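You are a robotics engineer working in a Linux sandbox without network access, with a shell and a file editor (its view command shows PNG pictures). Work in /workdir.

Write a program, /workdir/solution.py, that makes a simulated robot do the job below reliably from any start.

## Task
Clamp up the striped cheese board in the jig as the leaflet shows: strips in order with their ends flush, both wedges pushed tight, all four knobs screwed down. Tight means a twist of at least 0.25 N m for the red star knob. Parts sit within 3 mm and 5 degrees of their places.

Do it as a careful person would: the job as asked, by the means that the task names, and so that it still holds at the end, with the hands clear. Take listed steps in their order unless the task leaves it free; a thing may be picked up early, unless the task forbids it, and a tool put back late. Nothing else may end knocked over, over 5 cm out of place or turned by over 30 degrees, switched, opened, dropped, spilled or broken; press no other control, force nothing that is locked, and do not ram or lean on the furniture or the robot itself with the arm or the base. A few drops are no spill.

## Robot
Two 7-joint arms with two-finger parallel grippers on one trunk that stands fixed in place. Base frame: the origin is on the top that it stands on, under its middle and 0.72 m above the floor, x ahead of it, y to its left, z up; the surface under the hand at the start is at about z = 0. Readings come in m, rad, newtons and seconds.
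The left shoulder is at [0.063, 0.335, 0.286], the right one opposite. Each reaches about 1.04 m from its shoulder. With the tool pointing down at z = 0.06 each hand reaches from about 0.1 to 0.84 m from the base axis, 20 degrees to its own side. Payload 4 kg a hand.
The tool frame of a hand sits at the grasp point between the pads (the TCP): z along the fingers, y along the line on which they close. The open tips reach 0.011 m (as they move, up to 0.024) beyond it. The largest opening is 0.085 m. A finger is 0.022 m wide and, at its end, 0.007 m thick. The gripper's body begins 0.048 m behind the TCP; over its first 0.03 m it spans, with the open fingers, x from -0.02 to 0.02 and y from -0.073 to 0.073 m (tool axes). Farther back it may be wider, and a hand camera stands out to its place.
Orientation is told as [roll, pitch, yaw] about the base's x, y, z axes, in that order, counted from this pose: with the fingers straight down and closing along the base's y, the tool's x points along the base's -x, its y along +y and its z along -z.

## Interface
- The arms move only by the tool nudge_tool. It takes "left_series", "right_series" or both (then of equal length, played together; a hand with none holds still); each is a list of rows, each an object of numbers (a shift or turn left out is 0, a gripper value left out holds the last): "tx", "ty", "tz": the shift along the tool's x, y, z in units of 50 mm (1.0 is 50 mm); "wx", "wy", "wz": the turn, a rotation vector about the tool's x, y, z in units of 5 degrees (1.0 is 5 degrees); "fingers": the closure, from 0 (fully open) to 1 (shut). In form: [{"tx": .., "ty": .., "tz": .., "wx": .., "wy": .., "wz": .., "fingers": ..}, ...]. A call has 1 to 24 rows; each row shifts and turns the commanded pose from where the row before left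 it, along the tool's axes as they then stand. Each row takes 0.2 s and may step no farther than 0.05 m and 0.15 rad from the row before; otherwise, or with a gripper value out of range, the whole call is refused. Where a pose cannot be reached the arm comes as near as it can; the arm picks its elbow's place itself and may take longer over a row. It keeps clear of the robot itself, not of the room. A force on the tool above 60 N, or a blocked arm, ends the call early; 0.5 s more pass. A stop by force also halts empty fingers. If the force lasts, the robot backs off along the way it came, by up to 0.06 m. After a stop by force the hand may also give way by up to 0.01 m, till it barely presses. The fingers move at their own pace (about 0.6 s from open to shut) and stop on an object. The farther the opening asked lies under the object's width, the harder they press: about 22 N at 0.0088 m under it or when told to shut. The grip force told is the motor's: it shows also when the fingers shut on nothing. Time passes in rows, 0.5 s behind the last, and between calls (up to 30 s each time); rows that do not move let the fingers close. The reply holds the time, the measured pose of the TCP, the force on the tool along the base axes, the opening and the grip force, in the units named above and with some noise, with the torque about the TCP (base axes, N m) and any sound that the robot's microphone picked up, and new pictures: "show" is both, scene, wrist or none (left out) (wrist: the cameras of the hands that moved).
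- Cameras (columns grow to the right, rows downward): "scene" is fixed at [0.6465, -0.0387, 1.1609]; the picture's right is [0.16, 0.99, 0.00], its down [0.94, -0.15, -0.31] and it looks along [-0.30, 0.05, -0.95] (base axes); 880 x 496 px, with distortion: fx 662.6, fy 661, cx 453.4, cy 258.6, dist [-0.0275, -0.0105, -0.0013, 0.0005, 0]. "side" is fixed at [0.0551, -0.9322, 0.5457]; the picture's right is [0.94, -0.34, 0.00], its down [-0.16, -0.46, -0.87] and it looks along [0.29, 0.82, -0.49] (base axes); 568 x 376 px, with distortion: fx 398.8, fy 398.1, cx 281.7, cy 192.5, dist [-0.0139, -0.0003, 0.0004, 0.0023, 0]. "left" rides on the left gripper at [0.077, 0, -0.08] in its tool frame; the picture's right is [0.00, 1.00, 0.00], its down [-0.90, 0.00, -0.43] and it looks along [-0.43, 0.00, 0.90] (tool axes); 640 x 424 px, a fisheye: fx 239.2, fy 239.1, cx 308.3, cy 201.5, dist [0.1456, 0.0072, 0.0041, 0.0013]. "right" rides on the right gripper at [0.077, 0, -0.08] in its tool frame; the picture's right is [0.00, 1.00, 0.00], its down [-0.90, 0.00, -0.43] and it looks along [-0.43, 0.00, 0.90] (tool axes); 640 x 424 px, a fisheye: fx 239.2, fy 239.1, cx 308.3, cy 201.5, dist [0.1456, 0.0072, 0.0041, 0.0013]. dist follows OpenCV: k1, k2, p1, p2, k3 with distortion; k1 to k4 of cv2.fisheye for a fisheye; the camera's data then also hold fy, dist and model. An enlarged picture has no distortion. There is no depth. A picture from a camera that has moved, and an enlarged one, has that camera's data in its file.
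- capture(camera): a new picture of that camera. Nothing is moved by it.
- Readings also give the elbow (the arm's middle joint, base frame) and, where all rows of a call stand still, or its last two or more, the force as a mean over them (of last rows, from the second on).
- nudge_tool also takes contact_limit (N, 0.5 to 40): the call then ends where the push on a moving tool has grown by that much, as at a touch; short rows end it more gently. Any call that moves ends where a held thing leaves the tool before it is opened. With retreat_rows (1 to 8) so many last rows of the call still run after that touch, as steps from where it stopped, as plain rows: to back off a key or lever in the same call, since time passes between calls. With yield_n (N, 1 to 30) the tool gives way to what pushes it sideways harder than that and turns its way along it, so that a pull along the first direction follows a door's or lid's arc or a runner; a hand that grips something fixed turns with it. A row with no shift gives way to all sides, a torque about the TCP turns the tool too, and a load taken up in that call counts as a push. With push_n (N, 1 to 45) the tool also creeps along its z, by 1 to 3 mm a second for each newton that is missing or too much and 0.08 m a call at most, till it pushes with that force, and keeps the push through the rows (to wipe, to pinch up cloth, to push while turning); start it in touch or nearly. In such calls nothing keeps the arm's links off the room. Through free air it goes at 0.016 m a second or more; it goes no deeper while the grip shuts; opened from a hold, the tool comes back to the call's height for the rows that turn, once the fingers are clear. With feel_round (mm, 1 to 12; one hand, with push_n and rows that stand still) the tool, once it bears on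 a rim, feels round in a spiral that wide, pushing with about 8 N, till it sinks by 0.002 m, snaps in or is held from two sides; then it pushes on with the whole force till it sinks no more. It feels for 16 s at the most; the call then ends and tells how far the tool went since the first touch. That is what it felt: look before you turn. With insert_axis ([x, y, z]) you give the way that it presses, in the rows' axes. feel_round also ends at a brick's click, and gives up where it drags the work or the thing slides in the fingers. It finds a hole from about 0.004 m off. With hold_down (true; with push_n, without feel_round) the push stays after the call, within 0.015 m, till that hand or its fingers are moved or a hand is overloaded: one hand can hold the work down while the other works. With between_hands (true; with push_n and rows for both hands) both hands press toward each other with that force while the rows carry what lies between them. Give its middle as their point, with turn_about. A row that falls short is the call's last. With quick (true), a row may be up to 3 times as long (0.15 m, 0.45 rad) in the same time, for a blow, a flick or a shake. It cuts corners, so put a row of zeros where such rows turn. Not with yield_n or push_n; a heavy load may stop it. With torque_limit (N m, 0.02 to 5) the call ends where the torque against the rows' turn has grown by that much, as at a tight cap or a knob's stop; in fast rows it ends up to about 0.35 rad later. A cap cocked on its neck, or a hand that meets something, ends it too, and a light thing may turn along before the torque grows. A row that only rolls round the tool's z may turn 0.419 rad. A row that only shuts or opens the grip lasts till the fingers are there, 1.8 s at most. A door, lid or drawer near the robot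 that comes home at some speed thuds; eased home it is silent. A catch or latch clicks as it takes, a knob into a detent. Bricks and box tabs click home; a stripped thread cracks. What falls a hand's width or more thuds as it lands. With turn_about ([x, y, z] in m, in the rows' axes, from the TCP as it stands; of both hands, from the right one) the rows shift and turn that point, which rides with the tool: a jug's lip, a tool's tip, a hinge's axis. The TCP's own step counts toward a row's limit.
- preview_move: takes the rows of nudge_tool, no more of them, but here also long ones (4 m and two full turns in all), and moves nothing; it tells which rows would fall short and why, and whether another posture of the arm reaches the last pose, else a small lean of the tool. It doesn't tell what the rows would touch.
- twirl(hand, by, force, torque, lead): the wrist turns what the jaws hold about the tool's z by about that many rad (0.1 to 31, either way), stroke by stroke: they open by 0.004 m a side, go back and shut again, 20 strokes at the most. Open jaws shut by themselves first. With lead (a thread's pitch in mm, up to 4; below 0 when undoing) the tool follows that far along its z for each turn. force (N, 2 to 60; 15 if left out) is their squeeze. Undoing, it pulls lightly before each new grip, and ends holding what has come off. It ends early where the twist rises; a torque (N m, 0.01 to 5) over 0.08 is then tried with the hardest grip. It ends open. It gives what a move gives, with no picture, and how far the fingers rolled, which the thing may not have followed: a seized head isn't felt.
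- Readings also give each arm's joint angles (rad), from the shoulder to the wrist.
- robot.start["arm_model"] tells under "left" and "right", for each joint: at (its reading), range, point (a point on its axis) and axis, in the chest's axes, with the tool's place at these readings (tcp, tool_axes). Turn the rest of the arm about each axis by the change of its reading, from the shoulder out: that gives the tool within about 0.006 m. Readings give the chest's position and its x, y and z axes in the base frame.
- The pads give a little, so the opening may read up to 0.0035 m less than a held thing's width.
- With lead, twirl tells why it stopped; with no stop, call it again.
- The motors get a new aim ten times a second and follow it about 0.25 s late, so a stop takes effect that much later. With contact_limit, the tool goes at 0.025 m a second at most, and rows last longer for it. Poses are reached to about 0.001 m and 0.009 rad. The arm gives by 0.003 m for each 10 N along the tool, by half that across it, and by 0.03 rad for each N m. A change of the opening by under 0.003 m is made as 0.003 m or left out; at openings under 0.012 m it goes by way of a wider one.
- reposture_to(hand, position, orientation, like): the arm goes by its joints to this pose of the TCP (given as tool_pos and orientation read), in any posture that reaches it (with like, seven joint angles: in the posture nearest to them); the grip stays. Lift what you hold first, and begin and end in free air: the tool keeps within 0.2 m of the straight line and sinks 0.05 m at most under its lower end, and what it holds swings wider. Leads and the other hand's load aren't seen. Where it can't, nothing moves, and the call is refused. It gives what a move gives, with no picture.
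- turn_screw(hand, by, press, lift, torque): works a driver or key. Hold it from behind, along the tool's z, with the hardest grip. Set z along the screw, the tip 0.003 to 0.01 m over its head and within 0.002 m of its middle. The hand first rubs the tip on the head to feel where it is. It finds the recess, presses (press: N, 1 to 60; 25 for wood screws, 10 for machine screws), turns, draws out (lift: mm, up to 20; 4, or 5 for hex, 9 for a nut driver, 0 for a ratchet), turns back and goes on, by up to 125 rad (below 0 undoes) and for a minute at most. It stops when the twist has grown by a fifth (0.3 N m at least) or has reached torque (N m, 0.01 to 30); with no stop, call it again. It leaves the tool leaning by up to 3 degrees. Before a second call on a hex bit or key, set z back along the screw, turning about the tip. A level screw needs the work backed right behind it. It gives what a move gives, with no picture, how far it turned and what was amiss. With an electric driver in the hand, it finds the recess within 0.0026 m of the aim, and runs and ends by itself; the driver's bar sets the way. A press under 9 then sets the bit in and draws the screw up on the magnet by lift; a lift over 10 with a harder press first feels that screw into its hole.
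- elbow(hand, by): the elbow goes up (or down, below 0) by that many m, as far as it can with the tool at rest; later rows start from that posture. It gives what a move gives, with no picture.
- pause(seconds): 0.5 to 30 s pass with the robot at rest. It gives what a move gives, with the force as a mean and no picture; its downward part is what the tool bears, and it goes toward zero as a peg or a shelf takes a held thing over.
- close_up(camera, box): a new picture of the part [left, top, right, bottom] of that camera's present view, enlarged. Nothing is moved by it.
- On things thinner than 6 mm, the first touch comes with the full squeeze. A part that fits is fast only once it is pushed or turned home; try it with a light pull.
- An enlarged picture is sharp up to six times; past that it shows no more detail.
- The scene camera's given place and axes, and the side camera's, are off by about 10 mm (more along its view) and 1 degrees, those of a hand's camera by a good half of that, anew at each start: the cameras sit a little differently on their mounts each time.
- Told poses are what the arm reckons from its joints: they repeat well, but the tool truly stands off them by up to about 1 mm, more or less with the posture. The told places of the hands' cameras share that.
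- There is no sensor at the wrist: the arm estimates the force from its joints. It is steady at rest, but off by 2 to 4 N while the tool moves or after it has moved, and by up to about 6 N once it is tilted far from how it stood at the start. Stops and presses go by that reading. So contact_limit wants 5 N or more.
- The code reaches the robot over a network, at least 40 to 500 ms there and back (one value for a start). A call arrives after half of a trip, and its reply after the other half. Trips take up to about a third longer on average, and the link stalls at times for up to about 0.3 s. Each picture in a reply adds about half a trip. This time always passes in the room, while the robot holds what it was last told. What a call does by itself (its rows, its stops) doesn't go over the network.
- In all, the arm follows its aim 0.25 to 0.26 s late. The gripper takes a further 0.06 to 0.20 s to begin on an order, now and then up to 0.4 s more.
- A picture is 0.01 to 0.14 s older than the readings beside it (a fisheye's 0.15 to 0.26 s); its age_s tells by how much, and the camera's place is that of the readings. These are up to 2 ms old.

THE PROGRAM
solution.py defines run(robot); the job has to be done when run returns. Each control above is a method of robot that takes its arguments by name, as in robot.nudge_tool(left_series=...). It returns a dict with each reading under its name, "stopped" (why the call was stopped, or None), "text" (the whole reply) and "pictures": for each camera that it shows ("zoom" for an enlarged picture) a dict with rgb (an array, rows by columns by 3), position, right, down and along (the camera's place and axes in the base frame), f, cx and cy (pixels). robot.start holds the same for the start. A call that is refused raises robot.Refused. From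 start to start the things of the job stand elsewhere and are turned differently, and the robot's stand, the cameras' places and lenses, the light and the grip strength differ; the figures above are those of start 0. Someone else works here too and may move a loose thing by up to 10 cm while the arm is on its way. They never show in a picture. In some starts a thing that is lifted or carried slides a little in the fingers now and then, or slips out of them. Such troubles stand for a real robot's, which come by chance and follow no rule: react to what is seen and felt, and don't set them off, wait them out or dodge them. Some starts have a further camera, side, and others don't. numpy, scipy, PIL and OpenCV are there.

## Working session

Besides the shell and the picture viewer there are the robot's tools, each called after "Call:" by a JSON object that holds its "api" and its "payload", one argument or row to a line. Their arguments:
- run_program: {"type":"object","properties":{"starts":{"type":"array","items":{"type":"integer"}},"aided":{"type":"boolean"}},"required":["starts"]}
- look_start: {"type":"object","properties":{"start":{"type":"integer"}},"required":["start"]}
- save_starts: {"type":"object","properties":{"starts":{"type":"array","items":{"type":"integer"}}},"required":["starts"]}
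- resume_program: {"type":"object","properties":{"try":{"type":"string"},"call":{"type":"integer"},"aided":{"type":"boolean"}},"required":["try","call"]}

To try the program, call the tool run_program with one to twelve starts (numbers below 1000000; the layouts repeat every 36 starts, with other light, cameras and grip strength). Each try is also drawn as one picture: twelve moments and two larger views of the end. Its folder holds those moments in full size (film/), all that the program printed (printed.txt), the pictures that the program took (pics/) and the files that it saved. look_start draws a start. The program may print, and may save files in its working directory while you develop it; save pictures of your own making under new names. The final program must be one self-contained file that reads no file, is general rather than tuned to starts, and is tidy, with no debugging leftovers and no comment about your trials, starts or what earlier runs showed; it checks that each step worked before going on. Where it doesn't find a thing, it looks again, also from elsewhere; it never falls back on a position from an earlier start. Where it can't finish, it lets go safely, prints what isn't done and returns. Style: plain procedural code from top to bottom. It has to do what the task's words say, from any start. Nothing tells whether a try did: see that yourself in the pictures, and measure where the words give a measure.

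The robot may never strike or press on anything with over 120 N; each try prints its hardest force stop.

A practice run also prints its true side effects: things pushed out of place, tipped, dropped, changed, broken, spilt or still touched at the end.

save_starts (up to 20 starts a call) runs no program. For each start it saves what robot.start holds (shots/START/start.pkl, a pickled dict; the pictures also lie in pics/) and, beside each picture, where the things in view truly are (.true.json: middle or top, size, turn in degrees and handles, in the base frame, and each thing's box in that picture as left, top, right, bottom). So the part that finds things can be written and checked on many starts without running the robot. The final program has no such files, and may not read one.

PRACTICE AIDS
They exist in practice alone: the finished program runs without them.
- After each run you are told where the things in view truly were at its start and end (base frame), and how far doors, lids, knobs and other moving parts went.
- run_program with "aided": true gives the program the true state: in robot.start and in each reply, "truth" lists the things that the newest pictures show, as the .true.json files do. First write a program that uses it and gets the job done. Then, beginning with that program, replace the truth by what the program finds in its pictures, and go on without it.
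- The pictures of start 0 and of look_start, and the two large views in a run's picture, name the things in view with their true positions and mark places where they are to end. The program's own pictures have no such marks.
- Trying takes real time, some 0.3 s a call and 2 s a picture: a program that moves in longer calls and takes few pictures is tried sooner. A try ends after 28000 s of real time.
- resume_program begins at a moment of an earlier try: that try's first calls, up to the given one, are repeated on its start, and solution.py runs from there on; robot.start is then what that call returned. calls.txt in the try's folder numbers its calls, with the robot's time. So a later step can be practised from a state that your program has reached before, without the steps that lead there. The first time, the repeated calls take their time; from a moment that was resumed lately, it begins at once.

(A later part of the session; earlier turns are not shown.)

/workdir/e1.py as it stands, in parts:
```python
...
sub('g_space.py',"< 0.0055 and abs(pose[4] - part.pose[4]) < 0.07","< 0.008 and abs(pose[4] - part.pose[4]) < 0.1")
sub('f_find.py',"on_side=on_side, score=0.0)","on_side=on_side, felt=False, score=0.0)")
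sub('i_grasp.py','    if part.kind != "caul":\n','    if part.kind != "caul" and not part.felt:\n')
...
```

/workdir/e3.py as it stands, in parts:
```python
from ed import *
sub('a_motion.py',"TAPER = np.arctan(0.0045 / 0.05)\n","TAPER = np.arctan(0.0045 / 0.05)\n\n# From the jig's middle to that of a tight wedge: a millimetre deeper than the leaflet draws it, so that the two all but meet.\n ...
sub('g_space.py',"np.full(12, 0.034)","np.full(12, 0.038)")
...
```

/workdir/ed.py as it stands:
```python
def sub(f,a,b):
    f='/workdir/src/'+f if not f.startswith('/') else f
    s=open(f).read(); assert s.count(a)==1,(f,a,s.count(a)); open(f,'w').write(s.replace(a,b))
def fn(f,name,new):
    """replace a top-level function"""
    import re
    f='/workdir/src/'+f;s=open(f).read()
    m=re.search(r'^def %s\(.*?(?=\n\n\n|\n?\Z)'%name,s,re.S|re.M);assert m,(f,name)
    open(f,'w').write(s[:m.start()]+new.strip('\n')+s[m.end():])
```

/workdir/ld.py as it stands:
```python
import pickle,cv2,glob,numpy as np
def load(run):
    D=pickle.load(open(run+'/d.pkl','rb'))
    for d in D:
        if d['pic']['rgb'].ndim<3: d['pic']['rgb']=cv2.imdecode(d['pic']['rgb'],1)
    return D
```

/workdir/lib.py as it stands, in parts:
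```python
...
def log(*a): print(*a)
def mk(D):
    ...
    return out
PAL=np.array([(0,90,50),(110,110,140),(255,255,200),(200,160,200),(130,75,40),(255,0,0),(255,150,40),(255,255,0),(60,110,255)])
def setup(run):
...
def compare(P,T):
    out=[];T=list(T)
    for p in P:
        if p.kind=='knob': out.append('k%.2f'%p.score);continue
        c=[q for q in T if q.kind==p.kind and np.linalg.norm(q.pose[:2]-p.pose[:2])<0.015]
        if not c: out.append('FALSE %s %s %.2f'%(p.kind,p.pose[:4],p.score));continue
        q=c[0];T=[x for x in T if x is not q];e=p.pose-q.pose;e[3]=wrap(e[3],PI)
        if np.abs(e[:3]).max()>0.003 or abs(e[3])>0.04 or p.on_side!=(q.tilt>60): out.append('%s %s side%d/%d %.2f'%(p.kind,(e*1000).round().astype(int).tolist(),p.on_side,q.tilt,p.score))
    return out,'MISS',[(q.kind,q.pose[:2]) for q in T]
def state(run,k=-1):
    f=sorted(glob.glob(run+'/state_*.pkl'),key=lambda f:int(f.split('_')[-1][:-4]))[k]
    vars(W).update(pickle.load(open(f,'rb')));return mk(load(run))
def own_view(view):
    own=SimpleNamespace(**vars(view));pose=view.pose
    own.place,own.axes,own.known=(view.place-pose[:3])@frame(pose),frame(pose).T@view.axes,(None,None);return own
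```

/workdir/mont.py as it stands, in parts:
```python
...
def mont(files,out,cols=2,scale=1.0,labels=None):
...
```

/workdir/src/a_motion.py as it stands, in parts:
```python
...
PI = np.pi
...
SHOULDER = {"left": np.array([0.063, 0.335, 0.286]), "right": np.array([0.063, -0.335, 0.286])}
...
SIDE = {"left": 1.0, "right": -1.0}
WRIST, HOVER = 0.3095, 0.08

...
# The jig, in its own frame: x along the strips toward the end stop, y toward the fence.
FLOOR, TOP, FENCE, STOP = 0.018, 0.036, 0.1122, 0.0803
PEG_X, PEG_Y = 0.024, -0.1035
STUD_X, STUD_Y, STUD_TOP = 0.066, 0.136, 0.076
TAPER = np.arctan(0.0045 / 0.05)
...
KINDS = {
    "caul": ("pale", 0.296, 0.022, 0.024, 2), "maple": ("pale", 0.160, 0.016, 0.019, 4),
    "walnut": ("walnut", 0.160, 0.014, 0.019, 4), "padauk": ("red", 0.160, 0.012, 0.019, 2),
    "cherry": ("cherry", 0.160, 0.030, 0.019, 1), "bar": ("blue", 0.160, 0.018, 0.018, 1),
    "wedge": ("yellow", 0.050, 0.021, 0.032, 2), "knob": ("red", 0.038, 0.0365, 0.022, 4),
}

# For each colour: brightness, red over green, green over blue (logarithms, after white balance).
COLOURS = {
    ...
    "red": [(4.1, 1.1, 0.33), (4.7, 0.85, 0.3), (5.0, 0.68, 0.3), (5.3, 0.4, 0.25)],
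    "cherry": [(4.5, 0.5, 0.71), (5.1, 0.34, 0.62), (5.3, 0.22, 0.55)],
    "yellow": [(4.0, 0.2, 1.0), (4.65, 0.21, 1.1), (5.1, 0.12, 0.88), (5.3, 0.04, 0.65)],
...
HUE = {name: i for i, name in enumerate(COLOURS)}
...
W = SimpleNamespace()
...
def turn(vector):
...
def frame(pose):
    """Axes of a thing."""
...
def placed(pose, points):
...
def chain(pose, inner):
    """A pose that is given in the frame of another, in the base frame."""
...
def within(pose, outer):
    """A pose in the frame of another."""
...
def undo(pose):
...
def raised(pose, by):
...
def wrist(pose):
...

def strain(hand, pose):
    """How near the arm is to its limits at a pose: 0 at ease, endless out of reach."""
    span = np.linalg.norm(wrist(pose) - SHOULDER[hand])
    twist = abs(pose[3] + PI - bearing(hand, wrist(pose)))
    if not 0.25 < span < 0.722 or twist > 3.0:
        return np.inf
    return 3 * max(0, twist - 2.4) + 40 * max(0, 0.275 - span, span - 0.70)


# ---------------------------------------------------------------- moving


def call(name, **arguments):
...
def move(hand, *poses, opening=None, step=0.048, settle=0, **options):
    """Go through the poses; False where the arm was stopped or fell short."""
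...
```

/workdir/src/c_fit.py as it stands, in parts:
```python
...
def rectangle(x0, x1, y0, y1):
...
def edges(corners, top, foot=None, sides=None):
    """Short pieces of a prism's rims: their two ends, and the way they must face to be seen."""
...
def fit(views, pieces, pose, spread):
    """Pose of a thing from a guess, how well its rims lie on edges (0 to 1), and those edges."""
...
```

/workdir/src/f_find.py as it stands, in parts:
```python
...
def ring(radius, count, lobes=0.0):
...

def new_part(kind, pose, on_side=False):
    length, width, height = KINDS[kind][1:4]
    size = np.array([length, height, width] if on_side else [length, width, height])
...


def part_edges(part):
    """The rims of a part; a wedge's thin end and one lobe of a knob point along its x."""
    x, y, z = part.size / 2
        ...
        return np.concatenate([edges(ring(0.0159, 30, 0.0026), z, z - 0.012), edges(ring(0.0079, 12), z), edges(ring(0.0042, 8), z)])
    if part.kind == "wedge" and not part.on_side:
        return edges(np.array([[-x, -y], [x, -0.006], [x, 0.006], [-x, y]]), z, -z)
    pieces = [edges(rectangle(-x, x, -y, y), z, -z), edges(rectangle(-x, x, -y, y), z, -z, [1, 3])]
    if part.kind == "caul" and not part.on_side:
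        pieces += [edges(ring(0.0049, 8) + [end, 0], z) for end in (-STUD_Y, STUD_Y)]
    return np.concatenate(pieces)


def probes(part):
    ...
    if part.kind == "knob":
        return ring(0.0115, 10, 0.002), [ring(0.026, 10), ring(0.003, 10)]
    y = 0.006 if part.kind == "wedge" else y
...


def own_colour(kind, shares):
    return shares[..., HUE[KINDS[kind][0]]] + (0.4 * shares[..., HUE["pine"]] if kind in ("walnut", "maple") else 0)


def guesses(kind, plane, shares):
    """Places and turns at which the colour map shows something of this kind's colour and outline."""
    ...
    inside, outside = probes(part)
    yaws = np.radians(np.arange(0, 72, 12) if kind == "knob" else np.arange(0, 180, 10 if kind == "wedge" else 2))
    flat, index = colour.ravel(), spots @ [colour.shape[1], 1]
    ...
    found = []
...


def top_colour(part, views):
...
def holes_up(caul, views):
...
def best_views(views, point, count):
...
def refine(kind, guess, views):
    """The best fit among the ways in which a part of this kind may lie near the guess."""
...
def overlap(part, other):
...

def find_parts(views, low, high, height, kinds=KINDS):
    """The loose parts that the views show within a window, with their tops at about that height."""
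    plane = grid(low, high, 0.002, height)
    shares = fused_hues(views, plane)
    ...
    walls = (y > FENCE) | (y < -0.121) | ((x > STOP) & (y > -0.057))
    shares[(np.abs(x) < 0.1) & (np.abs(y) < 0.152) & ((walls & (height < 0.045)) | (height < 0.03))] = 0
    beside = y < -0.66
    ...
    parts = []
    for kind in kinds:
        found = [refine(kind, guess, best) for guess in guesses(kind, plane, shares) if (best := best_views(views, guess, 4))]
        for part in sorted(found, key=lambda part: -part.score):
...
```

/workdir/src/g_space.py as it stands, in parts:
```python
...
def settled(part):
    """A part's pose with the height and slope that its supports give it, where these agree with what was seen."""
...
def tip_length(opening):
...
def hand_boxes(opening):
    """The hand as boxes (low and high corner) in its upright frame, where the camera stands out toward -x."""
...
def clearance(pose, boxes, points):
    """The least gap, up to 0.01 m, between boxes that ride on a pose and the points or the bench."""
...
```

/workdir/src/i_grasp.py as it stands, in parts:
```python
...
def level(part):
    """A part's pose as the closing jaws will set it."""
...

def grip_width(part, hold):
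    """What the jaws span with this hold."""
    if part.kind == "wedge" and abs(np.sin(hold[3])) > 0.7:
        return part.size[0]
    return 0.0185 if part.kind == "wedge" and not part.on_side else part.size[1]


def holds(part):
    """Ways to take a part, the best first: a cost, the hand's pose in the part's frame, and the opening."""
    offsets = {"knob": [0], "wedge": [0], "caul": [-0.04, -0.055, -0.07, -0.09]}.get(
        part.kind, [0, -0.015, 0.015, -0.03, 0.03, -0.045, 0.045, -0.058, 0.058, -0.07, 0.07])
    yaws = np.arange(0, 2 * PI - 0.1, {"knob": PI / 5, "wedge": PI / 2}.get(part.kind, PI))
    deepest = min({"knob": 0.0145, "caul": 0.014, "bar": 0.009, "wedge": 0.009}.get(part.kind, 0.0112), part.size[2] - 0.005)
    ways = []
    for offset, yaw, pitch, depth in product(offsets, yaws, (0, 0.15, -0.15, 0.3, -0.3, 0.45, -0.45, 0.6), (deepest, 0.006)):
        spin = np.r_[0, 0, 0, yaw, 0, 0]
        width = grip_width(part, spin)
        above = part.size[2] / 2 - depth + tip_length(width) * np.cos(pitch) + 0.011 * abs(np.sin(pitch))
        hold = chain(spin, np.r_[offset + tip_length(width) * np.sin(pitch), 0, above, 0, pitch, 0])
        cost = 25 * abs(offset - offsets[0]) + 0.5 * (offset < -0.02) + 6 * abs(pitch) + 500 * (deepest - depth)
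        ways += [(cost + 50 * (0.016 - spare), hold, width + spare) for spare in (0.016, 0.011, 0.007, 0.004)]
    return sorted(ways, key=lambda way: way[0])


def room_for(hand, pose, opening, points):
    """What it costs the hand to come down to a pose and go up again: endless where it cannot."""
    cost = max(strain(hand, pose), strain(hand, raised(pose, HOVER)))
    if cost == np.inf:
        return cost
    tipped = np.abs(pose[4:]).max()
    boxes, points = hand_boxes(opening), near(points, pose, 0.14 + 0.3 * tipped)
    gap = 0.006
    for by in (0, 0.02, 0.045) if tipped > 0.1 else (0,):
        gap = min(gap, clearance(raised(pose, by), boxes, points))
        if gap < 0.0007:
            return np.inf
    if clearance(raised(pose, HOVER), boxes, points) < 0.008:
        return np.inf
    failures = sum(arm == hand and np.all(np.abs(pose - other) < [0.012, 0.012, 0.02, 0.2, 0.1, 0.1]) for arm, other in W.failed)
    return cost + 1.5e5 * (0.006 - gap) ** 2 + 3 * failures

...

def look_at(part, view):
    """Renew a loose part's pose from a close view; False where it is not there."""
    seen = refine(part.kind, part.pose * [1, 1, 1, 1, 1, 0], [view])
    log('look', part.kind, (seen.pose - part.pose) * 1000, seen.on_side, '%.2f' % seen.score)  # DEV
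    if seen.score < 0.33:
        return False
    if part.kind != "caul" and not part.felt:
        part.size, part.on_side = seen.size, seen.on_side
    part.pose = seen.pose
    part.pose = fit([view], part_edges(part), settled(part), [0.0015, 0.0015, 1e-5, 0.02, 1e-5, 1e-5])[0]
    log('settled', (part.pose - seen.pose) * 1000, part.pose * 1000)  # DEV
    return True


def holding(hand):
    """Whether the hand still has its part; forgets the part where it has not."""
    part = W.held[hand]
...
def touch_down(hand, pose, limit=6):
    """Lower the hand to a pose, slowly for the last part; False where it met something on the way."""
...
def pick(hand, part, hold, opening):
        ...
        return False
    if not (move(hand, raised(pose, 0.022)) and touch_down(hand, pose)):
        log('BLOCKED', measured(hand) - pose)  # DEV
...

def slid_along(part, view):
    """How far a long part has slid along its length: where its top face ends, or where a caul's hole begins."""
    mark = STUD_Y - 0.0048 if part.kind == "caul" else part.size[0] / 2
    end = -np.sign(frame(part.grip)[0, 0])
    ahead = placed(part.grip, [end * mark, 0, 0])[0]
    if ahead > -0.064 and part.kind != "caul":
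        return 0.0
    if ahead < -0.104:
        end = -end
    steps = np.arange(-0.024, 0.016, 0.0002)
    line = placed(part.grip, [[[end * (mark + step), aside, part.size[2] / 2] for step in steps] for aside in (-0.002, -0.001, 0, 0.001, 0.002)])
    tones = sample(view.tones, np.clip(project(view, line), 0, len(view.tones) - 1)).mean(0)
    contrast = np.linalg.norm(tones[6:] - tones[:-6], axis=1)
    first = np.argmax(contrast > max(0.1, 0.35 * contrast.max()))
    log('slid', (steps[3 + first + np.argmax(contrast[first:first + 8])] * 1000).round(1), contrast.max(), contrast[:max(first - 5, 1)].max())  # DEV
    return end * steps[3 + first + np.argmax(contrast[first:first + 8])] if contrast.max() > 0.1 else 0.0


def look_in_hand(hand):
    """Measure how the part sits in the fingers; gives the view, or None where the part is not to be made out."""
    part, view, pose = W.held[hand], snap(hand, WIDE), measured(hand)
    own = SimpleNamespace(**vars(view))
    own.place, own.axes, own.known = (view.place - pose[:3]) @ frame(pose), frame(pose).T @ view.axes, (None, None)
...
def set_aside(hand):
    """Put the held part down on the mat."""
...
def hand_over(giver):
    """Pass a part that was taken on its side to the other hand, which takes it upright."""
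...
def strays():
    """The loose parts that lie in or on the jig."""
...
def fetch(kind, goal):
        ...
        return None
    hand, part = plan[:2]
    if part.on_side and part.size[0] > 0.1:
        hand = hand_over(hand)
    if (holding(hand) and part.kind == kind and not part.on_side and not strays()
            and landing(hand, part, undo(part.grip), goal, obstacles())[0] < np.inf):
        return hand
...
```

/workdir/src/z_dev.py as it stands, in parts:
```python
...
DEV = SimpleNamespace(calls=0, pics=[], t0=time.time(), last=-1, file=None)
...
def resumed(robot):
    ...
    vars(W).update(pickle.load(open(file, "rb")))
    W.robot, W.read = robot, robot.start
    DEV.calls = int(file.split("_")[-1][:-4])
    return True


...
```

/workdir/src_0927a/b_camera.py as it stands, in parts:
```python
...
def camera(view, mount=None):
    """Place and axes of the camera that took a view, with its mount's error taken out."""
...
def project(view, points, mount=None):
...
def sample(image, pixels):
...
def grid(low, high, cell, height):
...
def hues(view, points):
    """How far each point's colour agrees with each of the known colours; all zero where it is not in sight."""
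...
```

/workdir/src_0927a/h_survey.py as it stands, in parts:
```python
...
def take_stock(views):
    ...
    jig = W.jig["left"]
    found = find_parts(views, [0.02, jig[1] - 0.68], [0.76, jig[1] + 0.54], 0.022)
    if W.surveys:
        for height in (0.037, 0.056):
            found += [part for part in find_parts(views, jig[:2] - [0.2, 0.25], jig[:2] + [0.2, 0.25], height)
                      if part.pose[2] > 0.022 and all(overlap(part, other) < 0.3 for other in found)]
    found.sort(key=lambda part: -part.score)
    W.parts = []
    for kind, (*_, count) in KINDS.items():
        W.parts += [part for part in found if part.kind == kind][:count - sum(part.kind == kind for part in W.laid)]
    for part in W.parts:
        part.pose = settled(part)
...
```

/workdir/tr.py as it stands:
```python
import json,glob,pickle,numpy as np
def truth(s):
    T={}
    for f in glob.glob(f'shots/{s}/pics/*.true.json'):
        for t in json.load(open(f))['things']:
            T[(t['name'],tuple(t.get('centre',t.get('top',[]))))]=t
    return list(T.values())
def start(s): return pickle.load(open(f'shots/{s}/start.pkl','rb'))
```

View /workdir/v/a.png

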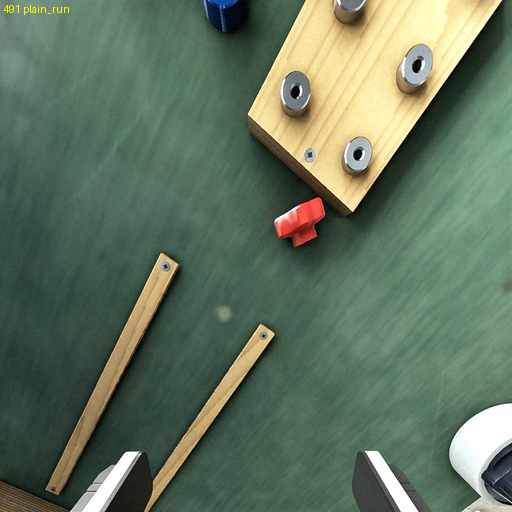

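View /workdir/v/b.png

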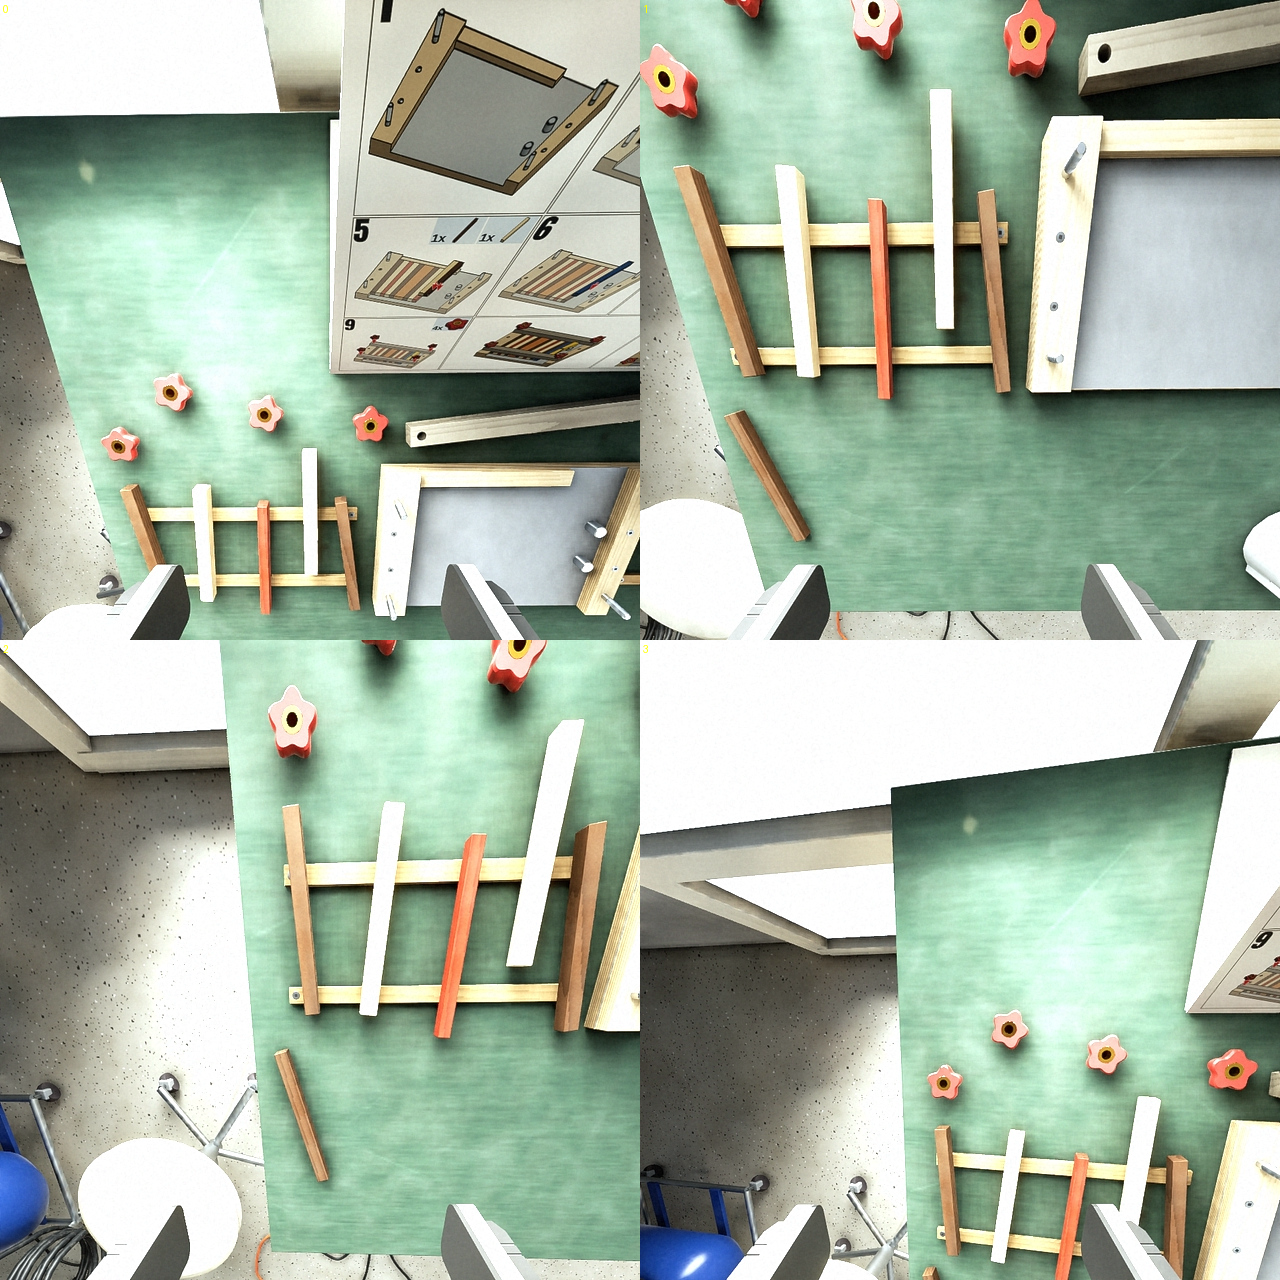

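```bash
cd /workdir && cat > t9.py <<'E'
from lib import *
import matplotlib;matplotlib.use('Agg');import matplotlib.pyplot as plt
V=state('runs/019_start34',0)
pts=[]
B=[v for v in V if v.hand=='left' and v.place[2]>0.3]
K=[refine('knob',np.r_[x,y,0.011,0,0,0],best_views(B,[x,y,0.011],4)) for x,y in ((0.495,0.687),(0.475,0.958),(0.508,0.805),(0.54,0.905))]
for k in K:
    print(k.pose,k.score)
    for v in best_views(B,k.pose,4):
        p=placed(k.pose,np.c_[ring(0.0105,10),np.full(10,0.011)])[None]
        l=np.log(sample(v.rgb,project(v,p))/W.white['left']+8)[0];l=np.median(l,0)
        print('  %.2f %.2f %.2f'%(l.mean(),l[0]-l[1],l[1]-l[2]),end='')
    print()
# caul profiles
V=state('runs/020_start34');V=[v for v in V if 'look_in' in v.tag and v.d['grip'][0]=='caul']+[v for v in mk(load('runs/021_start34')) if 'look_in' in v.tag]
ims=[]
for v in V:
    own=own_view(v);g=np.r_[0.04,0,-0.0221,0,0,0]
    pl=placed(g,grid([-0.165,-0.016],[-0.11,0.016],0.0002,0.012));ims.append(sample(v.rgb,project(own,pl)))
mont(ims,'v/a.png',11,0.8)
E
python t9.py
```

```text
Traceback (most recent call last):
  File "/workdir/t9.py", line 2, in <module>
    import matplotlib;matplotlib.use('Agg');import matplotlib.pyplot as plt
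    ^^^^^^^^^^^^^^^^^
ModuleNotFoundError: No module named 'matplotlib'
```

View /workdir/v/a.png

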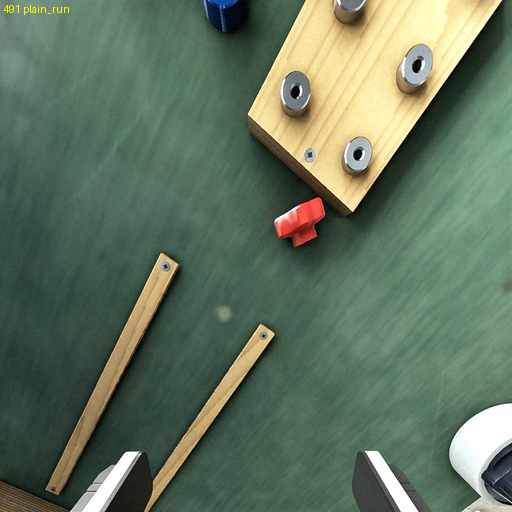

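```bash
cd /workdir && sed -i '2d' t9.py && python t9.py
```

```text
[ 0.495  0.687  0.012 -0.036 -0.036 -0.007] 0.5992755206042246
  5.08 0.71 0.17  5.26 0.47 0.11  5.05 0.75 0.17  5.07 0.73 0.16
[ 0.475  0.957  0.011 -0.027  0.006 -0.024] 0.4966495
  5.29 0.41 0.13  5.50 0.14 0.05  5.34 0.35 0.12  5.37 0.32 0.08
[ 0.508  0.798  0.011 -0.288  0.014  0.036] 0.08590943
  5.44 0.21 0.08  5.47 0.16 0.08  5.50 0.15 0.03  5.46 0.17 0.08
[ 0.534  0.902  0.012 -0.089 -0.01   0.015] 0.052201696
  5.29 -0.01 0.11  5.42 -0.03 0.10
```

View /workdir/v/a.png

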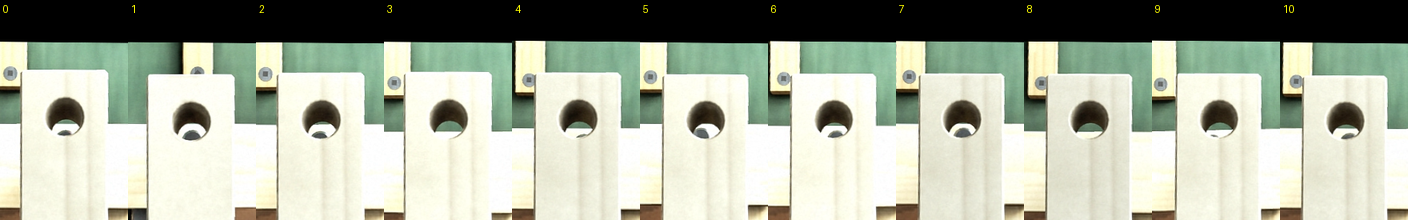

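```bash
cd /workdir && cp -r src src_0927b && python - <<'E'
from ed import *
sub('a_motion.py','''    "cherry": [(4.5, 0.5, 0.71)''','''    "pink": [(5.1, 0.7, 0.16), (5.3, 0.4, 0.1), (5.5, 0.17, 0.05)],
    "cherry": [(4.5, 0.5, 0.71)''')
sub('a_motion.py','''# For each colour: brightness''','''# How far a knob is tipped over in each way it can lie (on its hub, on hub and rim, on its edge, on its face),
# and how high its middle then is.
KNOB_LIES = {0.0: 0.011, 0.9: 0.0133, PI / 2: 0.0168, PI: 0.011}

# For each colour: brightness''')
sub('a_motion.py',"WRIST, HOVER = 0.3095, 0.08","UPPER_ARM, FOREARM, WRIST, HOVER = 0.4208, 0.3143, 0.3095, 0.08")
fn('a_motion.py','strain','''
def strain(hand, pose):
    """How near the arm is to its limits at a pose: 0 at ease, endless out of reach."""
    reach = wrist(pose) - SHOULDER[hand]
    span, heading = np.linalg.norm(reach), np.arctan2(reach[1], reach[0])
    twist = abs(pose[3] + PI - heading)
    if not 0.25 < span < 0.722 or twist > 3.0:
        return np.inf
    slope = np.arccos((span ** 2 + FOREARM ** 2 - UPPER_ARM ** 2) / (2 * span * FOREARM)) - np.arcsin(reach[2] / span)
    bend = np.arccos(np.clip(frame(pose)[:, 2] @ [-np.cos(heading) * np.cos(slope), -np.sin(heading) * np.cos(slope), np.sin(slope)], -1, 1))
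    return 3 * max(0, twist - 2.4) + 40 * max(0, 0.275 - span, span - 0.70) + 10 * max(0, bend - 1.9)
''')
fn('f_find.py','new_part','''
def new_part(kind, pose, tilt=0.0):
    """A part in a level frame along its length, about which it may have rolled over by the tilt."""
    length, width, height = KINDS[kind][1:4]
    size = [length, width, 2 * KNOB_LIES[tilt]] if kind == "knob" else [length, height, width] if tilt else [length, width, height]
    return SimpleNamespace(kind=kind, pose=np.array(pose, float), size=np.array(size), tilt=tilt, felt=False, pushed=False, score=0.0)


def lay(part, tilt):
    part.size, part.tilt = new_part(part.kind, part.pose, tilt).size, tilt
''')
fn('f_find.py','own_colour','''
def own_colour(kind, shares):
    name, share = {"walnut": ("pine", 0.4), "maple": ("pine", 0.4), "padauk": ("pink", 1), "knob": ("pink", 1)}.get(kind, ("pine", 0))
    return shares[..., HUE[KINDS[kind][0]]] + share * shares[..., HUE[name]]
''')
sub('f_find.py','''        return ring(0.0115, 10, 0.002), [ring(0.026, 10), ring(0.003, 10)]''','''        return ring(0.0105, 10), [ring(0.028, 10)]''')
sub('f_find.py','''    yaws = np.radians(np.arange(0, 72, 12) if kind == "knob" else np.arange(0, 180, 10 if kind == "wedge" else 2))''','''    yaws = np.radians(np.arange(0, 180, {"knob": 90, "wedge": 10}.get(kind, 2)))''')
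fn('f_find.py','refine','''
def knob_lies(guess, floor, views):
    """For each way in which a knob can lie on a floor, the pose near the guess whose outline agrees best with the colours."""
    plane = grid(guess[:2] - 0.05, guess[:2] + 0.0495, 0.001, floor + 0.014)
    maps = [own_colour("knob", shares) + shares[..., HUE["yellow"]] for shares in (hues(view, plane) for view in views)]
    solids = [np.concatenate([np.c_[ring(radius, 12), np.full(12, z)] for z in ends])
              for radius, *ends in ((0.0178, -0.001, 0.0105), (0.0088, -0.011, 0))]
    best = {}
    for tilt, yaw in product(KNOB_LIES, np.arange(24) * PI / 12):
        if yaw and tilt in (0, PI):
            continue
        pose, merit = np.r_[guess[:2], floor + KNOB_LIES[tilt], yaw, 0, tilt], 0
        for view, colour in zip(views, maps):
            eye, shape = camera(view)[0], np.zeros((70, 70), np.float32)
            for rays in (placed(pose, solid) - eye for solid in solids):
                cells = (eye + rays * (floor + 0.014 - eye[2]) / rays[:, 2:] - pose[:3])[:, 1::-1] * 1000 + 35
                cv2.fillConvexPoly(shape, cv2.convexHull(np.int32(cells * 8)), 1, shift=3)
            band = cv2.dilate(shape, cv2.getStructuringElement(cv2.MORPH_ELLIPSE, (9, 9))) - shape
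            merit += cv2.matchTemplate(colour, shape / shape.sum() - band / band.sum(), cv2.TM_CCORR) / len(views)
        if tilt not in best or merit.max() > best[tilt].score:
            shift = (np.array(np.unravel_index(merit.argmax(), merit.shape)) - 15) / 1000
            best[tilt] = new_part("knob", pose + np.r_[shift, 0, 0, 0, -tilt], tilt)
            best[tilt].score = merit.max()
    return best


def refine(kind, guess, top, views):
    """The best fit among the ways in which a part of this kind may lie near the guess, with its top at about that height."""
    ways = [(0, 0, 0)]
    if kind == "knob":
        lies = knob_lies(guess, top - KINDS[kind][3], views)
        best = max(lies.values(), key=lambda part: part.score)
        log('lies', guess[:3], [(p.pose[[0, 1, 3]], round(p.score, 2)) for p in lies.values()])  # DEV
        if best.score > max(0.5, lies[0].score + 0.04):
            best.score -= 0.15
            return best
        guess, ways = lies[0].pose, [(yaw, 0, 0) for yaw in np.arange(4) * PI / 10]
    elif kind == "wedge":
        ways += [(PI, 0, 0), (0, 0, PI / 2), (PI, 0, PI / 2)]
    elif kind == "bar":
        ways += [(0, -0.35, 0), (0, 0.35, 0)]
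    elif kind != "caul":
        ways += [(0, 0, PI / 2)]
    parts = []
    for yaw, roll, tilt in ways:
        part = new_part(kind, guess + [0, 0, 0, yaw, 0, roll], tilt)
        part.pose[2] = max(top - part.size[2] / 2 - 0.003 * bool(tilt), part.size[2] / 2)
        short = part.size[0] < 0.1
        spread = [0.003, 0.003, 0.004, 0.12 if short else 0.02, 0.025, 0.12 if kind == "bar" else 0.02]
        part.pose, quality, _ = fit(views, part_edges(part), part.pose, spread)
        sunk = max(0.0, part.size[2] / 2 - 0.002 - part.pose[2])
        part.score = quality * min(1.0, top_colour(part, views) / 0.7) * (0.95 if tilt or roll else 1) - 40 * sunk
        parts.append(part)
    part = max(parts, key=lambda part: part.score)
    if kind == "caul" and not holes_up(part, views):
        lay(part, PI / 2)
        part.score *= 0.8
    return part
''')
sub('f_find.py','refine(kind, guess, best) for guess','refine(kind, guess, height, best) for guess')
sub('f_find.py','''    if part.kind == "wedge" and not part.on_side:
        return edges(np.array([[-x, -y], [x, -0.006], [x, 0.006], [-x, y]]), z, -z)
    pieces = [edges(rectangle(-x, x, -y, y), z, -z), edges(rectangle(-x, x, -y, y), z, -z, [1, 3])]
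    if part.kind == "caul" and not part.on_side:
        pieces += [edges(ring(0.0049, 8) + [end, 0], z) for end in (-STUD_Y, STUD_Y)]
    return np.concatenate(pieces)''','''    if part.kind == "wedge" and not part.tilt:
        return edges(np.array([[-x, -y], [x, -0.006], [x, 0.006], [-x, y]]), z, -z)
    pieces = np.concatenate([edges(rectangle(-x, x, -y, y), z, -z), edges(rectangle(-x, x, -y, y), z, -z, [1, 3])])
    if part.kind == "wedge":
        pieces[:, :2, 2] -= (pieces[:, :2, 2] > 0) * (pieces[:, :2, 0] + x) * 2 * np.tan(TAPER)
    if part.kind == "caul" and not part.tilt:
        return np.concatenate([pieces] + [edges(ring(0.0049, 8) + [end, 0], z) for end in (-STUD_Y, STUD_Y)])
    return pieces''')
E
grep -n "on_side" src/*.py | cut -c1-190; cat t.py; cat ld.py
```

```text
src/h_survey.py:61:    log('stock', len(W.parts), 'of', len(found), 'min', min([p.score for p in W.parts] + [9]), [(p.kind, p.pose) for p in W.parts if p.on_side])  # DEV
src/i_grasp.py:21:    return 0.0185 if part.kind == "wedge" and not part.on_side else part.size[1]
src/i_grasp.py:78:            total = cost + np.linalg.norm(part.pose[:2] - SHOULDER[hand][:2]) + 3 * part.on_side
src/i_grasp.py:103:    log('look', part.kind, (seen.pose - part.pose) * 1000, seen.on_side, '%.2f' % seen.score)  # DEV
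src/i_grasp.py:107:        part.size, part.on_side = seen.size, seen.on_side
src/i_grasp.py:143:    was_on_side = part.on_side
src/i_grasp.py:148:    if (part.on_side != was_on_side or np.abs(pose - planned)[:3].max() > 0.012 or abs(pose[3] - planned[3]) > 0.3
src/i_grasp.py:163:            part.size, part.on_side, part.felt = part.size[[0, 2, 1]], not part.on_side, True
src/i_grasp.py:265:            part.size, part.on_side, part.grip = size, False, within(upright, take)
src/i_grasp.py:323:        good = box_gap(swept, part.size + [distance, -0.003, 0.1], others).min() > 0 and choose([part], None, 4 + 3 * part.on_side)
src/i_grasp.py:348:    upright = [part for part in parts if part.kind == kind and not part.on_side]
src/i_grasp.py:358:    if part.on_side and part.size[0] > 0.1:
src/i_grasp.py:360:    if (holding(hand) and part.kind == kind and not part.on_side and not strays()
src/j_lay.py:62:    return (part.kind == kind and not part.on_side and -0.02 < off[0] < 0.002 + 0.02 * (kind == "bar") and -0.05 < off[1] < 0.003
src/z_dev.py:29:                         grip=held and (held.kind, held.grip.copy(), held.on_side), laid=len(W.laid),
from lib import *
for run in RUNS:
    V=setup(run);t=time.time();m=W.mount;W.mount={h:np.zeros(6) for h in OTHER}
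    j=spot_jig(V[0]);W.mount=m;print(time.time()-t,(j-W.jig['left'])*1000);t=time.time()
    W.surveys=1
    take_stock([v for v in V if v.tag=='sv'])
    print(layout(run),'%.1fs'%(time.time()-t),*compare(W.parts,tparts(layout(run))))
import pickle,cv2,glob,numpy as np
def load(run):
    D=pickle.load(open(run+'/d.pkl','rb'))
    for d in D:
        if d['pic']['rgb'].ndim<3: d['pic']['rgb']=cv2.imdecode(d['pic']['rgb'],1)
    return D
```

```bash
cd /workdir && python - <<'E'
from ed import *
import re
sub('f_find.py','''def refine(kind, guess, top, views):
    """The best fit among the ways in which a part of this kind may lie near the guess, with its top at about that height."""''','''def refine(kind, guess, floor, views):
    """The best fit among the ways in which a part of this kind may lie near the guess, on a floor of about that height."""''')
sub('f_find.py','knob_lies(guess, top - KINDS[kind][3], views)','knob_lies(guess, floor, views)')
sub('f_find.py','part.pose[2] = max(top - part.size[2] / 2 - 0.003 * bool(tilt), part.size[2] / 2)','part.pose[2] = floor + part.size[2] / 2')
sub('f_find.py','floor + KNOB_LIES[tilt], yaw, 0, tilt]','floor + KNOB_LIES[tilt], guess[3] + yaw, 0, tilt]')
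sub('f_find.py','''def find_parts(views, low, high, height, kinds=KINDS):
    """The loose parts that the views show within a window, with their tops at about that height."""
    plane = grid(low, high, 0.002, height)''','''def find_parts(views, low, high, floor):
    """The loose parts that the views show within a window, on a floor of about that height."""
    plane = grid(low, high, 0.002, floor + 0.02)''')
sub('f_find.py','((walls & (height < 0.045)) | (height < 0.03))','((walls & (floor < TOP)) | (floor < FLOOR))')
sub('f_find.py','for kind in kinds:','for kind in KINDS:')
sub('f_find.py','refine(kind, guess, height, best)','refine(kind, guess, floor, best)')
sub('h_survey.py','''jig[1] + 0.54], 0.022)
    if W.surveys:
        for height in (0.037, 0.056):
            found += [part for part in find_parts(views, jig[:2] - [0.2, 0.25], jig[:2] + [0.2, 0.25], height)
                      if part.pose[2] > 0.022 and all(overlap(part, other) < 0.3 for other in found)]
    found.sort(key=lambda part: -part.score)
    W.parts = []
    for kind, (*_, count) in KINDS.items():
        W.parts += [part for part in found if part.kind == kind][:count - sum(part.kind == kind for part in W.laid)]
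''','''jig[1] + 0.54], 0.002)
    for floor in (FLOOR, PACK) if W.surveys else ():
        found += [part for part in find_parts(views, jig[:2] - [0.2, 0.25], jig[:2] + [0.2, 0.25], floor) if part.pose[2] > 0.022]
    W.parts = []
    for part in sorted(found, key=lambda part: -part.score):
        if (sum(other.kind == part.kind for other in W.parts + W.laid) < KINDS[part.kind][4]
                and all(overlap(part, other) < 0.3 for other in W.parts)):
            W.parts.append(part)
''')
sub('a_motion.py',"FLOOR, TOP, FENCE, STOP = 0.018, 0.036, 0.1122, 0.0803","FLOOR, TOP, PACK, FENCE, STOP = 0.018, 0.036, 0.037, 0.1122, 0.0803")
fn('i_grasp.py','grip_width','''
def grip_width(part, hold):
    """What the jaws span with this hold."""
    if part.kind == "wedge" and abs(np.sin(hold[3])) > 0.7:
        return part.size[0]
    return 0.0185 if part.kind == "wedge" and not part.tilt else part.size[1]


def lies_over(part):
    return bool(part.tilt) and part.size[0] < 0.1


def righted(part, hold):
    """How one hand can tip up a short part that lies over: by how much it falls short, how the part then lies, and the hold there."""
    after = new_part(part.kind, part.pose, PI / 2 if part.tilt == PI else 0.0)
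    yaws = (PI / 2, -PI / 2) if part.tilt == PI else (hold[3], hold[3] + PI) if part.kind == "wedge" else (hold[3],)
    for short, yaw in product((0.0, 0.1, 0.2), yaws):
        tipped = chain(np.r_[0, 0, 0, 0, 0, after.tilt + short - part.tilt], chain(np.r_[0, 0, 0, yaw - hold[3], 0, 0], hold))
        if (abs(np.sin(yaw)) > 0.9 and -0.55 < tipped[4] < 1.05 and abs(tipped[5]) < 0.1
                and clearance(raised(tipped, after.size[2] / 2), hand_boxes(grip_width(part, hold)), np.zeros((0, 3))) > 0.002):
            return short, after.tilt, tipped
    return None


def tipping_holds(part):
    """Holds on a short part that lies over, with their costs; the cheap ones allow the hand to tip it up."""
    middle = turn([part.tilt, 0, 0]) @ [0, 0, 0.005] if part.kind == "knob" else np.array([0, 0, -0.001])
    yaws = np.arange(0, 2 * PI - 0.1, PI / 4 if part.tilt == PI else PI / 2)
    ways = []
    for yaw, pitch, aside in product(yaws, (0, 0.15, -0.15, 0.3, -0.3, 0.45, -0.45, 0.6, 0.75, 0.9), (0, -0.003, 0.003)):
        width = grip_width(part, np.r_[0, 0, 0, yaw])
        room = middle[2] + part.size[2] / 2 - 0.003 - 0.011 * abs(np.sin(pitch)) - aside * np.sin(pitch)
        beyond = min(0.009, room / np.cos(pitch))
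        hold = chain(np.r_[middle, yaw, pitch, 0], np.r_[aside, 0, tip_length(width) - beyond, 0, 0, 0])
        way = righted(part, hold)
        if beyond > -0.003 and (way or not aside):
            ways.append((200 * (0.009 - beyond) + (abs(pitch) + 2 * way[0] if way else 3 + 6 * abs(pitch)), hold))
    return ways


def plain_holds(part):
    """Holds from above, with their costs."""
    offsets = {"knob": [0], "wedge": [0], "caul": [-0.04, -0.055, -0.07, -0.09]}.get(
        part.kind, [0, -0.015, 0.015, -0.03, 0.03, -0.045, 0.045, -0.058, 0.058, -0.07, 0.07])
    yaws = np.arange(0, 2 * PI - 0.1, {"knob": PI / 5, "wedge": PI / 2}.get(part.kind, PI))
    deepest = min({"knob": 0.0145, "caul": 0.014, "bar": 0.009, "wedge": 0.009}.get(part.kind, 0.0112), part.size[2] - 0.005)
    ways = []
    for offset, yaw, pitch, depth in product(offsets, yaws, (0, 0.15, -0.15, 0.3, -0.3, 0.45, -0.45, 0.6), (deepest, 0.006)):
        spin = np.r_[0, 0, 0, yaw, 0, 0]
        length = tip_length(grip_width(part, spin))
        above = part.size[2] / 2 - depth + length * np.cos(pitch) + 0.011 * abs(np.sin(pitch))
        cost = 25 * abs(offset - offsets[0]) + 0.5 * (offset < -0.02) + 6 * abs(pitch) + 500 * (deepest - depth)
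        ways.append((cost, chain(spin, np.r_[offset + length * np.sin(pitch), 0, above, 0, pitch, 0])))
    return ways
''')
fn('i_grasp.py','holds','''
def holds(part):
    """Ways to take a part, the best first: a cost, the hand's pose in the part's frame, and the opening."""
    ways = [(cost + 50 * (0.016 - spare), hold, grip_width(part, hold) + spare)
            for cost, hold in (tipping_holds if lies_over(part) else plain_holds)(part) for spare in (0.016, 0.011, 0.007, 0.004)]
    return sorted(ways, key=lambda way: way[0])
''')
fn('i_grasp.py','look_at','''
def look_at(part, view):
    """Renew a loose part's pose from a close view; False where it is not there."""
    seen = refine(part.kind, level(part), part.pose[2] - part.size[2] / 2, [view])
    log('look', part.kind, (seen.pose - part.pose) * 1000, seen.tilt, '%.2f' % seen.score)  # DEV
    if seen.score < 0.33:
        return False
    if part.kind != "caul" and not part.felt:
        lay(part, seen.tilt)
    part.pose = seen.pose
    part.pose = settled(part)
    if not (part.kind == "knob" and part.tilt):
        part.pose = fit([view], part_edges(part), part.pose, [0.0015, 0.0015, 1e-5, 0.02, 1e-5, 1e-5])[0]
    log('settled', (part.pose - seen.pose) * 1000, part.pose * 1000)  # DEV
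    return True
''')
sub('i_grasp.py','was_on_side = part.on_side','tilt = part.tilt')
sub('i_grasp.py','part.on_side != was_on_side','part.tilt != tilt')
sub('i_grasp.py','''            part.size, part.on_side, part.felt = part.size[[0, 2, 1]], not part.on_side, True''','''            lay(part, PI / 2 - part.tilt)
            part.felt = True''')
sub('i_grasp.py','''            part.size, part.on_side, part.grip = size, False, within(upright, take)''','''            lay(part, 0.0)
            part.grip = within(upright, take)''')
sub('i_grasp.py','''    hand, part = plan[:2]
    if part.on_side and part.size[0] > 0.1:
        hand = hand_over(hand)
    if (holding(hand) and part.kind == kind and not part.on_side and not strays()
            and landing''','''    hand, part, hold, _ = plan
    if lies_over(part):
        if way := righted(part, hold):
            lay(part, way[1])
            part.grip = undo(way[2])
        set_aside(hand)
        return None
    if part.tilt:
        hand = hand_over(hand)
    if (holding(hand) and part.kind == kind and not part.tilt and not strays()
            and landing''')
sub('i_grasp.py','''    if not (move(hand, raised(pose, 0.022)) and touch_down(hand, pose)):''','''    if not (move(hand, raised(pose, 0.034 if lies_over(part) else 0.022)) and touch_down(hand, pose)):''')
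fn('i_grasp.py','slid_along','''
def slid_along(part, view):
    """How far a long part has slid along its length: where its top face ends, or where a caul's hole does."""
    mark = STUD_Y + 0.0048 if part.kind == "caul" else part.size[0] / 2
    end = -np.sign(frame(part.grip)[0, 0])
    ahead = placed(part.grip, [end * mark, 0, 0])[0]
    if ahead > -0.064 and part.kind != "caul":
        return 0.0
    if ahead < -0.104 and part.kind != "caul":
        end = -end
    steps = np.arange(-0.04 if part.kind == "caul" else -0.024, 0.016, 0.0002)
    line = placed(part.grip, [[[end * (mark + step), aside, part.size[2] / 2] for step in steps] for aside in (-0.002, -0.001, 0, 0.001, 0.002)])
    tones = sample(view.tones, np.clip(project(view, line), 0, len(view.tones) - 1)).mean(0)
    contrast = np.linalg.norm(tones[6:] - tones[:-6], axis=1)
    if part.kind == "caul":
        odd = np.linalg.norm(tones - np.median(tones[:40], 0), axis=1)
        first = 66 + np.argmax([odd[i - 15:i].mean() - odd[i:i + 25].mean() - odd[i - 70:i - 55].mean() for i in range(70, len(odd) - 15)]) - 3
    else:
        first = np.argmax(contrast > max(0.1, 0.35 * contrast.max()))
    log('slid', (steps[3 + first + np.argmax(contrast[first:first + 8])] * 1000).round(1), contrast.max(), contrast[:max(first - 5, 1)].max())  # DEV
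    return end * steps[3 + first + np.argmax(contrast[first:first + 8])] if contrast.max() > 0.1 else 0.0
''')
for f in ('h_survey.py','i_grasp.py','j_lay.py','z_dev.py'):
    s=open('src/'+f).read().replace('3 * part.on_side','3 * bool(part.tilt)').replace('.on_side','.tilt');open('src/'+f,'w').write(s)
sub('z_dev.py','''    W.robot, W.read = robot, robot.start
''','''    W.robot, W.read = robot, robot.start
    for part in W.parts + W.laid:
        if not hasattr(part, "tilt"): part.tilt = PI / 2 * part.on_side
''')
sub('/workdir/lib.py',"p.on_side!=(q.tilt>60)","bool(p.tilt)!=(q.tilt>60)")
sub('/workdir/lib.py',",p.on_side,q.tilt",",bool(p.tilt),q.tilt")
sub('/workdir/lib.py',"out.append('k%.2f'%p.score)","out.append('k%.2f'%p.score+('TILT%.1f'%p.tilt if p.tilt else ''))")
sub('/workdir/lib.py',"(255,0,0),(255,150,40)","(255,0,0),(255,150,150),(255,150,40)")
sub('/workdir/lib.py',"vars(W).update(pickle.load(open(f,'rb')));return","vars(W).update(pickle.load(open(f,'rb')))\n    for p in W.parts+W.laid:\n        if not hasattr(p,'tilt'): p.tilt=PI/2*p.on_side\n    return")
E
cat > t9.py <<'E'
from lib import *
V=state('runs/020_start34');V=[v for v in V if 'look_in' in v.tag and v.d['grip'][0]=='caul']+[v for v in mk(load('runs/021_start34')) if 'look_in' in v.tag]
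import lib;lib.log=lambda *a:None
for v in V:
    own=own_view(v);p=new_part('caul',np.zeros(6));out=[]
    for d in (0,0.006,-0.012,0.015):
        p.grip=np.r_[0.04+d,0,-0.0221,0,0,0];out.append((d+slid_along(p,own))*1000)
    print(np.round(out,1))
v=mk(load('runs/023_start34'))[-1]
lib.log=print
print([(p.kind,p.pose,p.tilt,p.score) for p in find_parts([v],[0.15,-0.15],[0.45,0.2],0.002)])
E
python t9.py; sed -i 's/^for run in RUNS:/import lib;lib.log=lambda *a:None\nfor run in RUNS:/; s/^    j=spot_jig.*/    W.mount=m/' t.py; time python t.py 2>&1 | cut -c1-220
```

```text
[0.4 0.4 0.4 1.8]
[1.6 1.6 1.6 1.6]
[1.2 1.2 1.2 1.6]
[1.  1.  1.  1.6]
[1.2 1.2 1.2 1.6]
[1.4 1.4 1.4 1.6]
[1.2 1.2 1.2 1.6]
[1.2 1.2 1.2 1.6]
[1.4 1.4 1.4 1.6]
[1.2 1.2 1.2 1.6]
[1.6 1.6 1.6 1.6]
lies [ 0.31  -0.038  0.011] [(array([ 0.313, -0.039,  0.   ]), np.float32(0.62)), (array([ 0.308, -0.036,  1.047]), np.float32(0.69)), (array([ 0.308, -0.036,  1.047]), np.float32(0.85)), (array([ 0.311, -0.04 ,  0.   ]), np.float32(0.63))]
lies [ 0.312 -0.016  0.011] [(array([ 0.311, -0.031,  0.   ]), np.float32(0.46)), (array([ 0.31 , -0.031,  0.785]), np.float32(0.53)), (array([ 0.311, -0.031,  1.047]), np.float32(0.55)), (array([ 0.311, -0.031,  0.   ]), np.float32(0.46))]
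[('walnut', array([ 0.284,  0.12 ,  0.014,  1.57 , -0.017, -0.003]), 1.5707963267948966, np.float32(0.42185506)), ('walnut', array([ 0.378,  0.12 ,  0.013,  1.571, -0.005, -0.019]), 1.5707963267948966, np.float32(0.3523377)), ('knob', array([ 0.308, -0.036,  0.019,  1.047,  0.   ,  0.   ]), 1.5707963267948966, np.float32(0.69536793))]
1 16.8s ['k0.52', 'k0.50', 'k0.47', 'k0.46'] MISS []
4 18.4s ['bar [2, 0, -3, -3, 0, -399] side0/25 0.64', 'k0.55', 'k0.53', 'k0.52', 'k0.51'] MISS []
7 13.7s ['k0.61', 'k0.60', 'k0.59', 'k0.58'] MISS []
8 15.9s ['k0.56', 'k0.55', 'k0.50', 'k0.48'] MISS []
9 14.8s ['k0.61', 'k0.59', 'k0.56', 'k0.55'] MISS []
12 15.7s ['k0.50', 'k0.49', 'k0.47', 'k0.37'] MISS []
16 14.9s ['k0.56', 'k0.51', 'k0.49', 'k0.46'] MISS [('maple', array([0.283, 0.446]))]
17 12.6s ['k0.65', 'caul [1, 1, 9, -6, -7, 22] side0/0 0.63', 'bar [-1, -1, -3, -5, 0, -428] side0/26 0.61', 'k0.60', 'k0.59', 'k0.58'] MISS [('maple', array([0.564, 0.332]))]
19 12.4s ['k0.60', 'k0.57', 'k0.53', 'k0.53'] MISS []
26 15.9s ['k0.58', 'k0.58', 'k0.58', 'k0.58'] MISS []
28 9.7s ['k0.55', 'k0.53', 'k0.52', 'k0.49'] MISS []
34 10.1s ['k0.62', 'k0.55', 'k0.54', 'k0.49'] MISS []
real	3m1.317s
user	4m55.441s
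sys	0m1.078s
```

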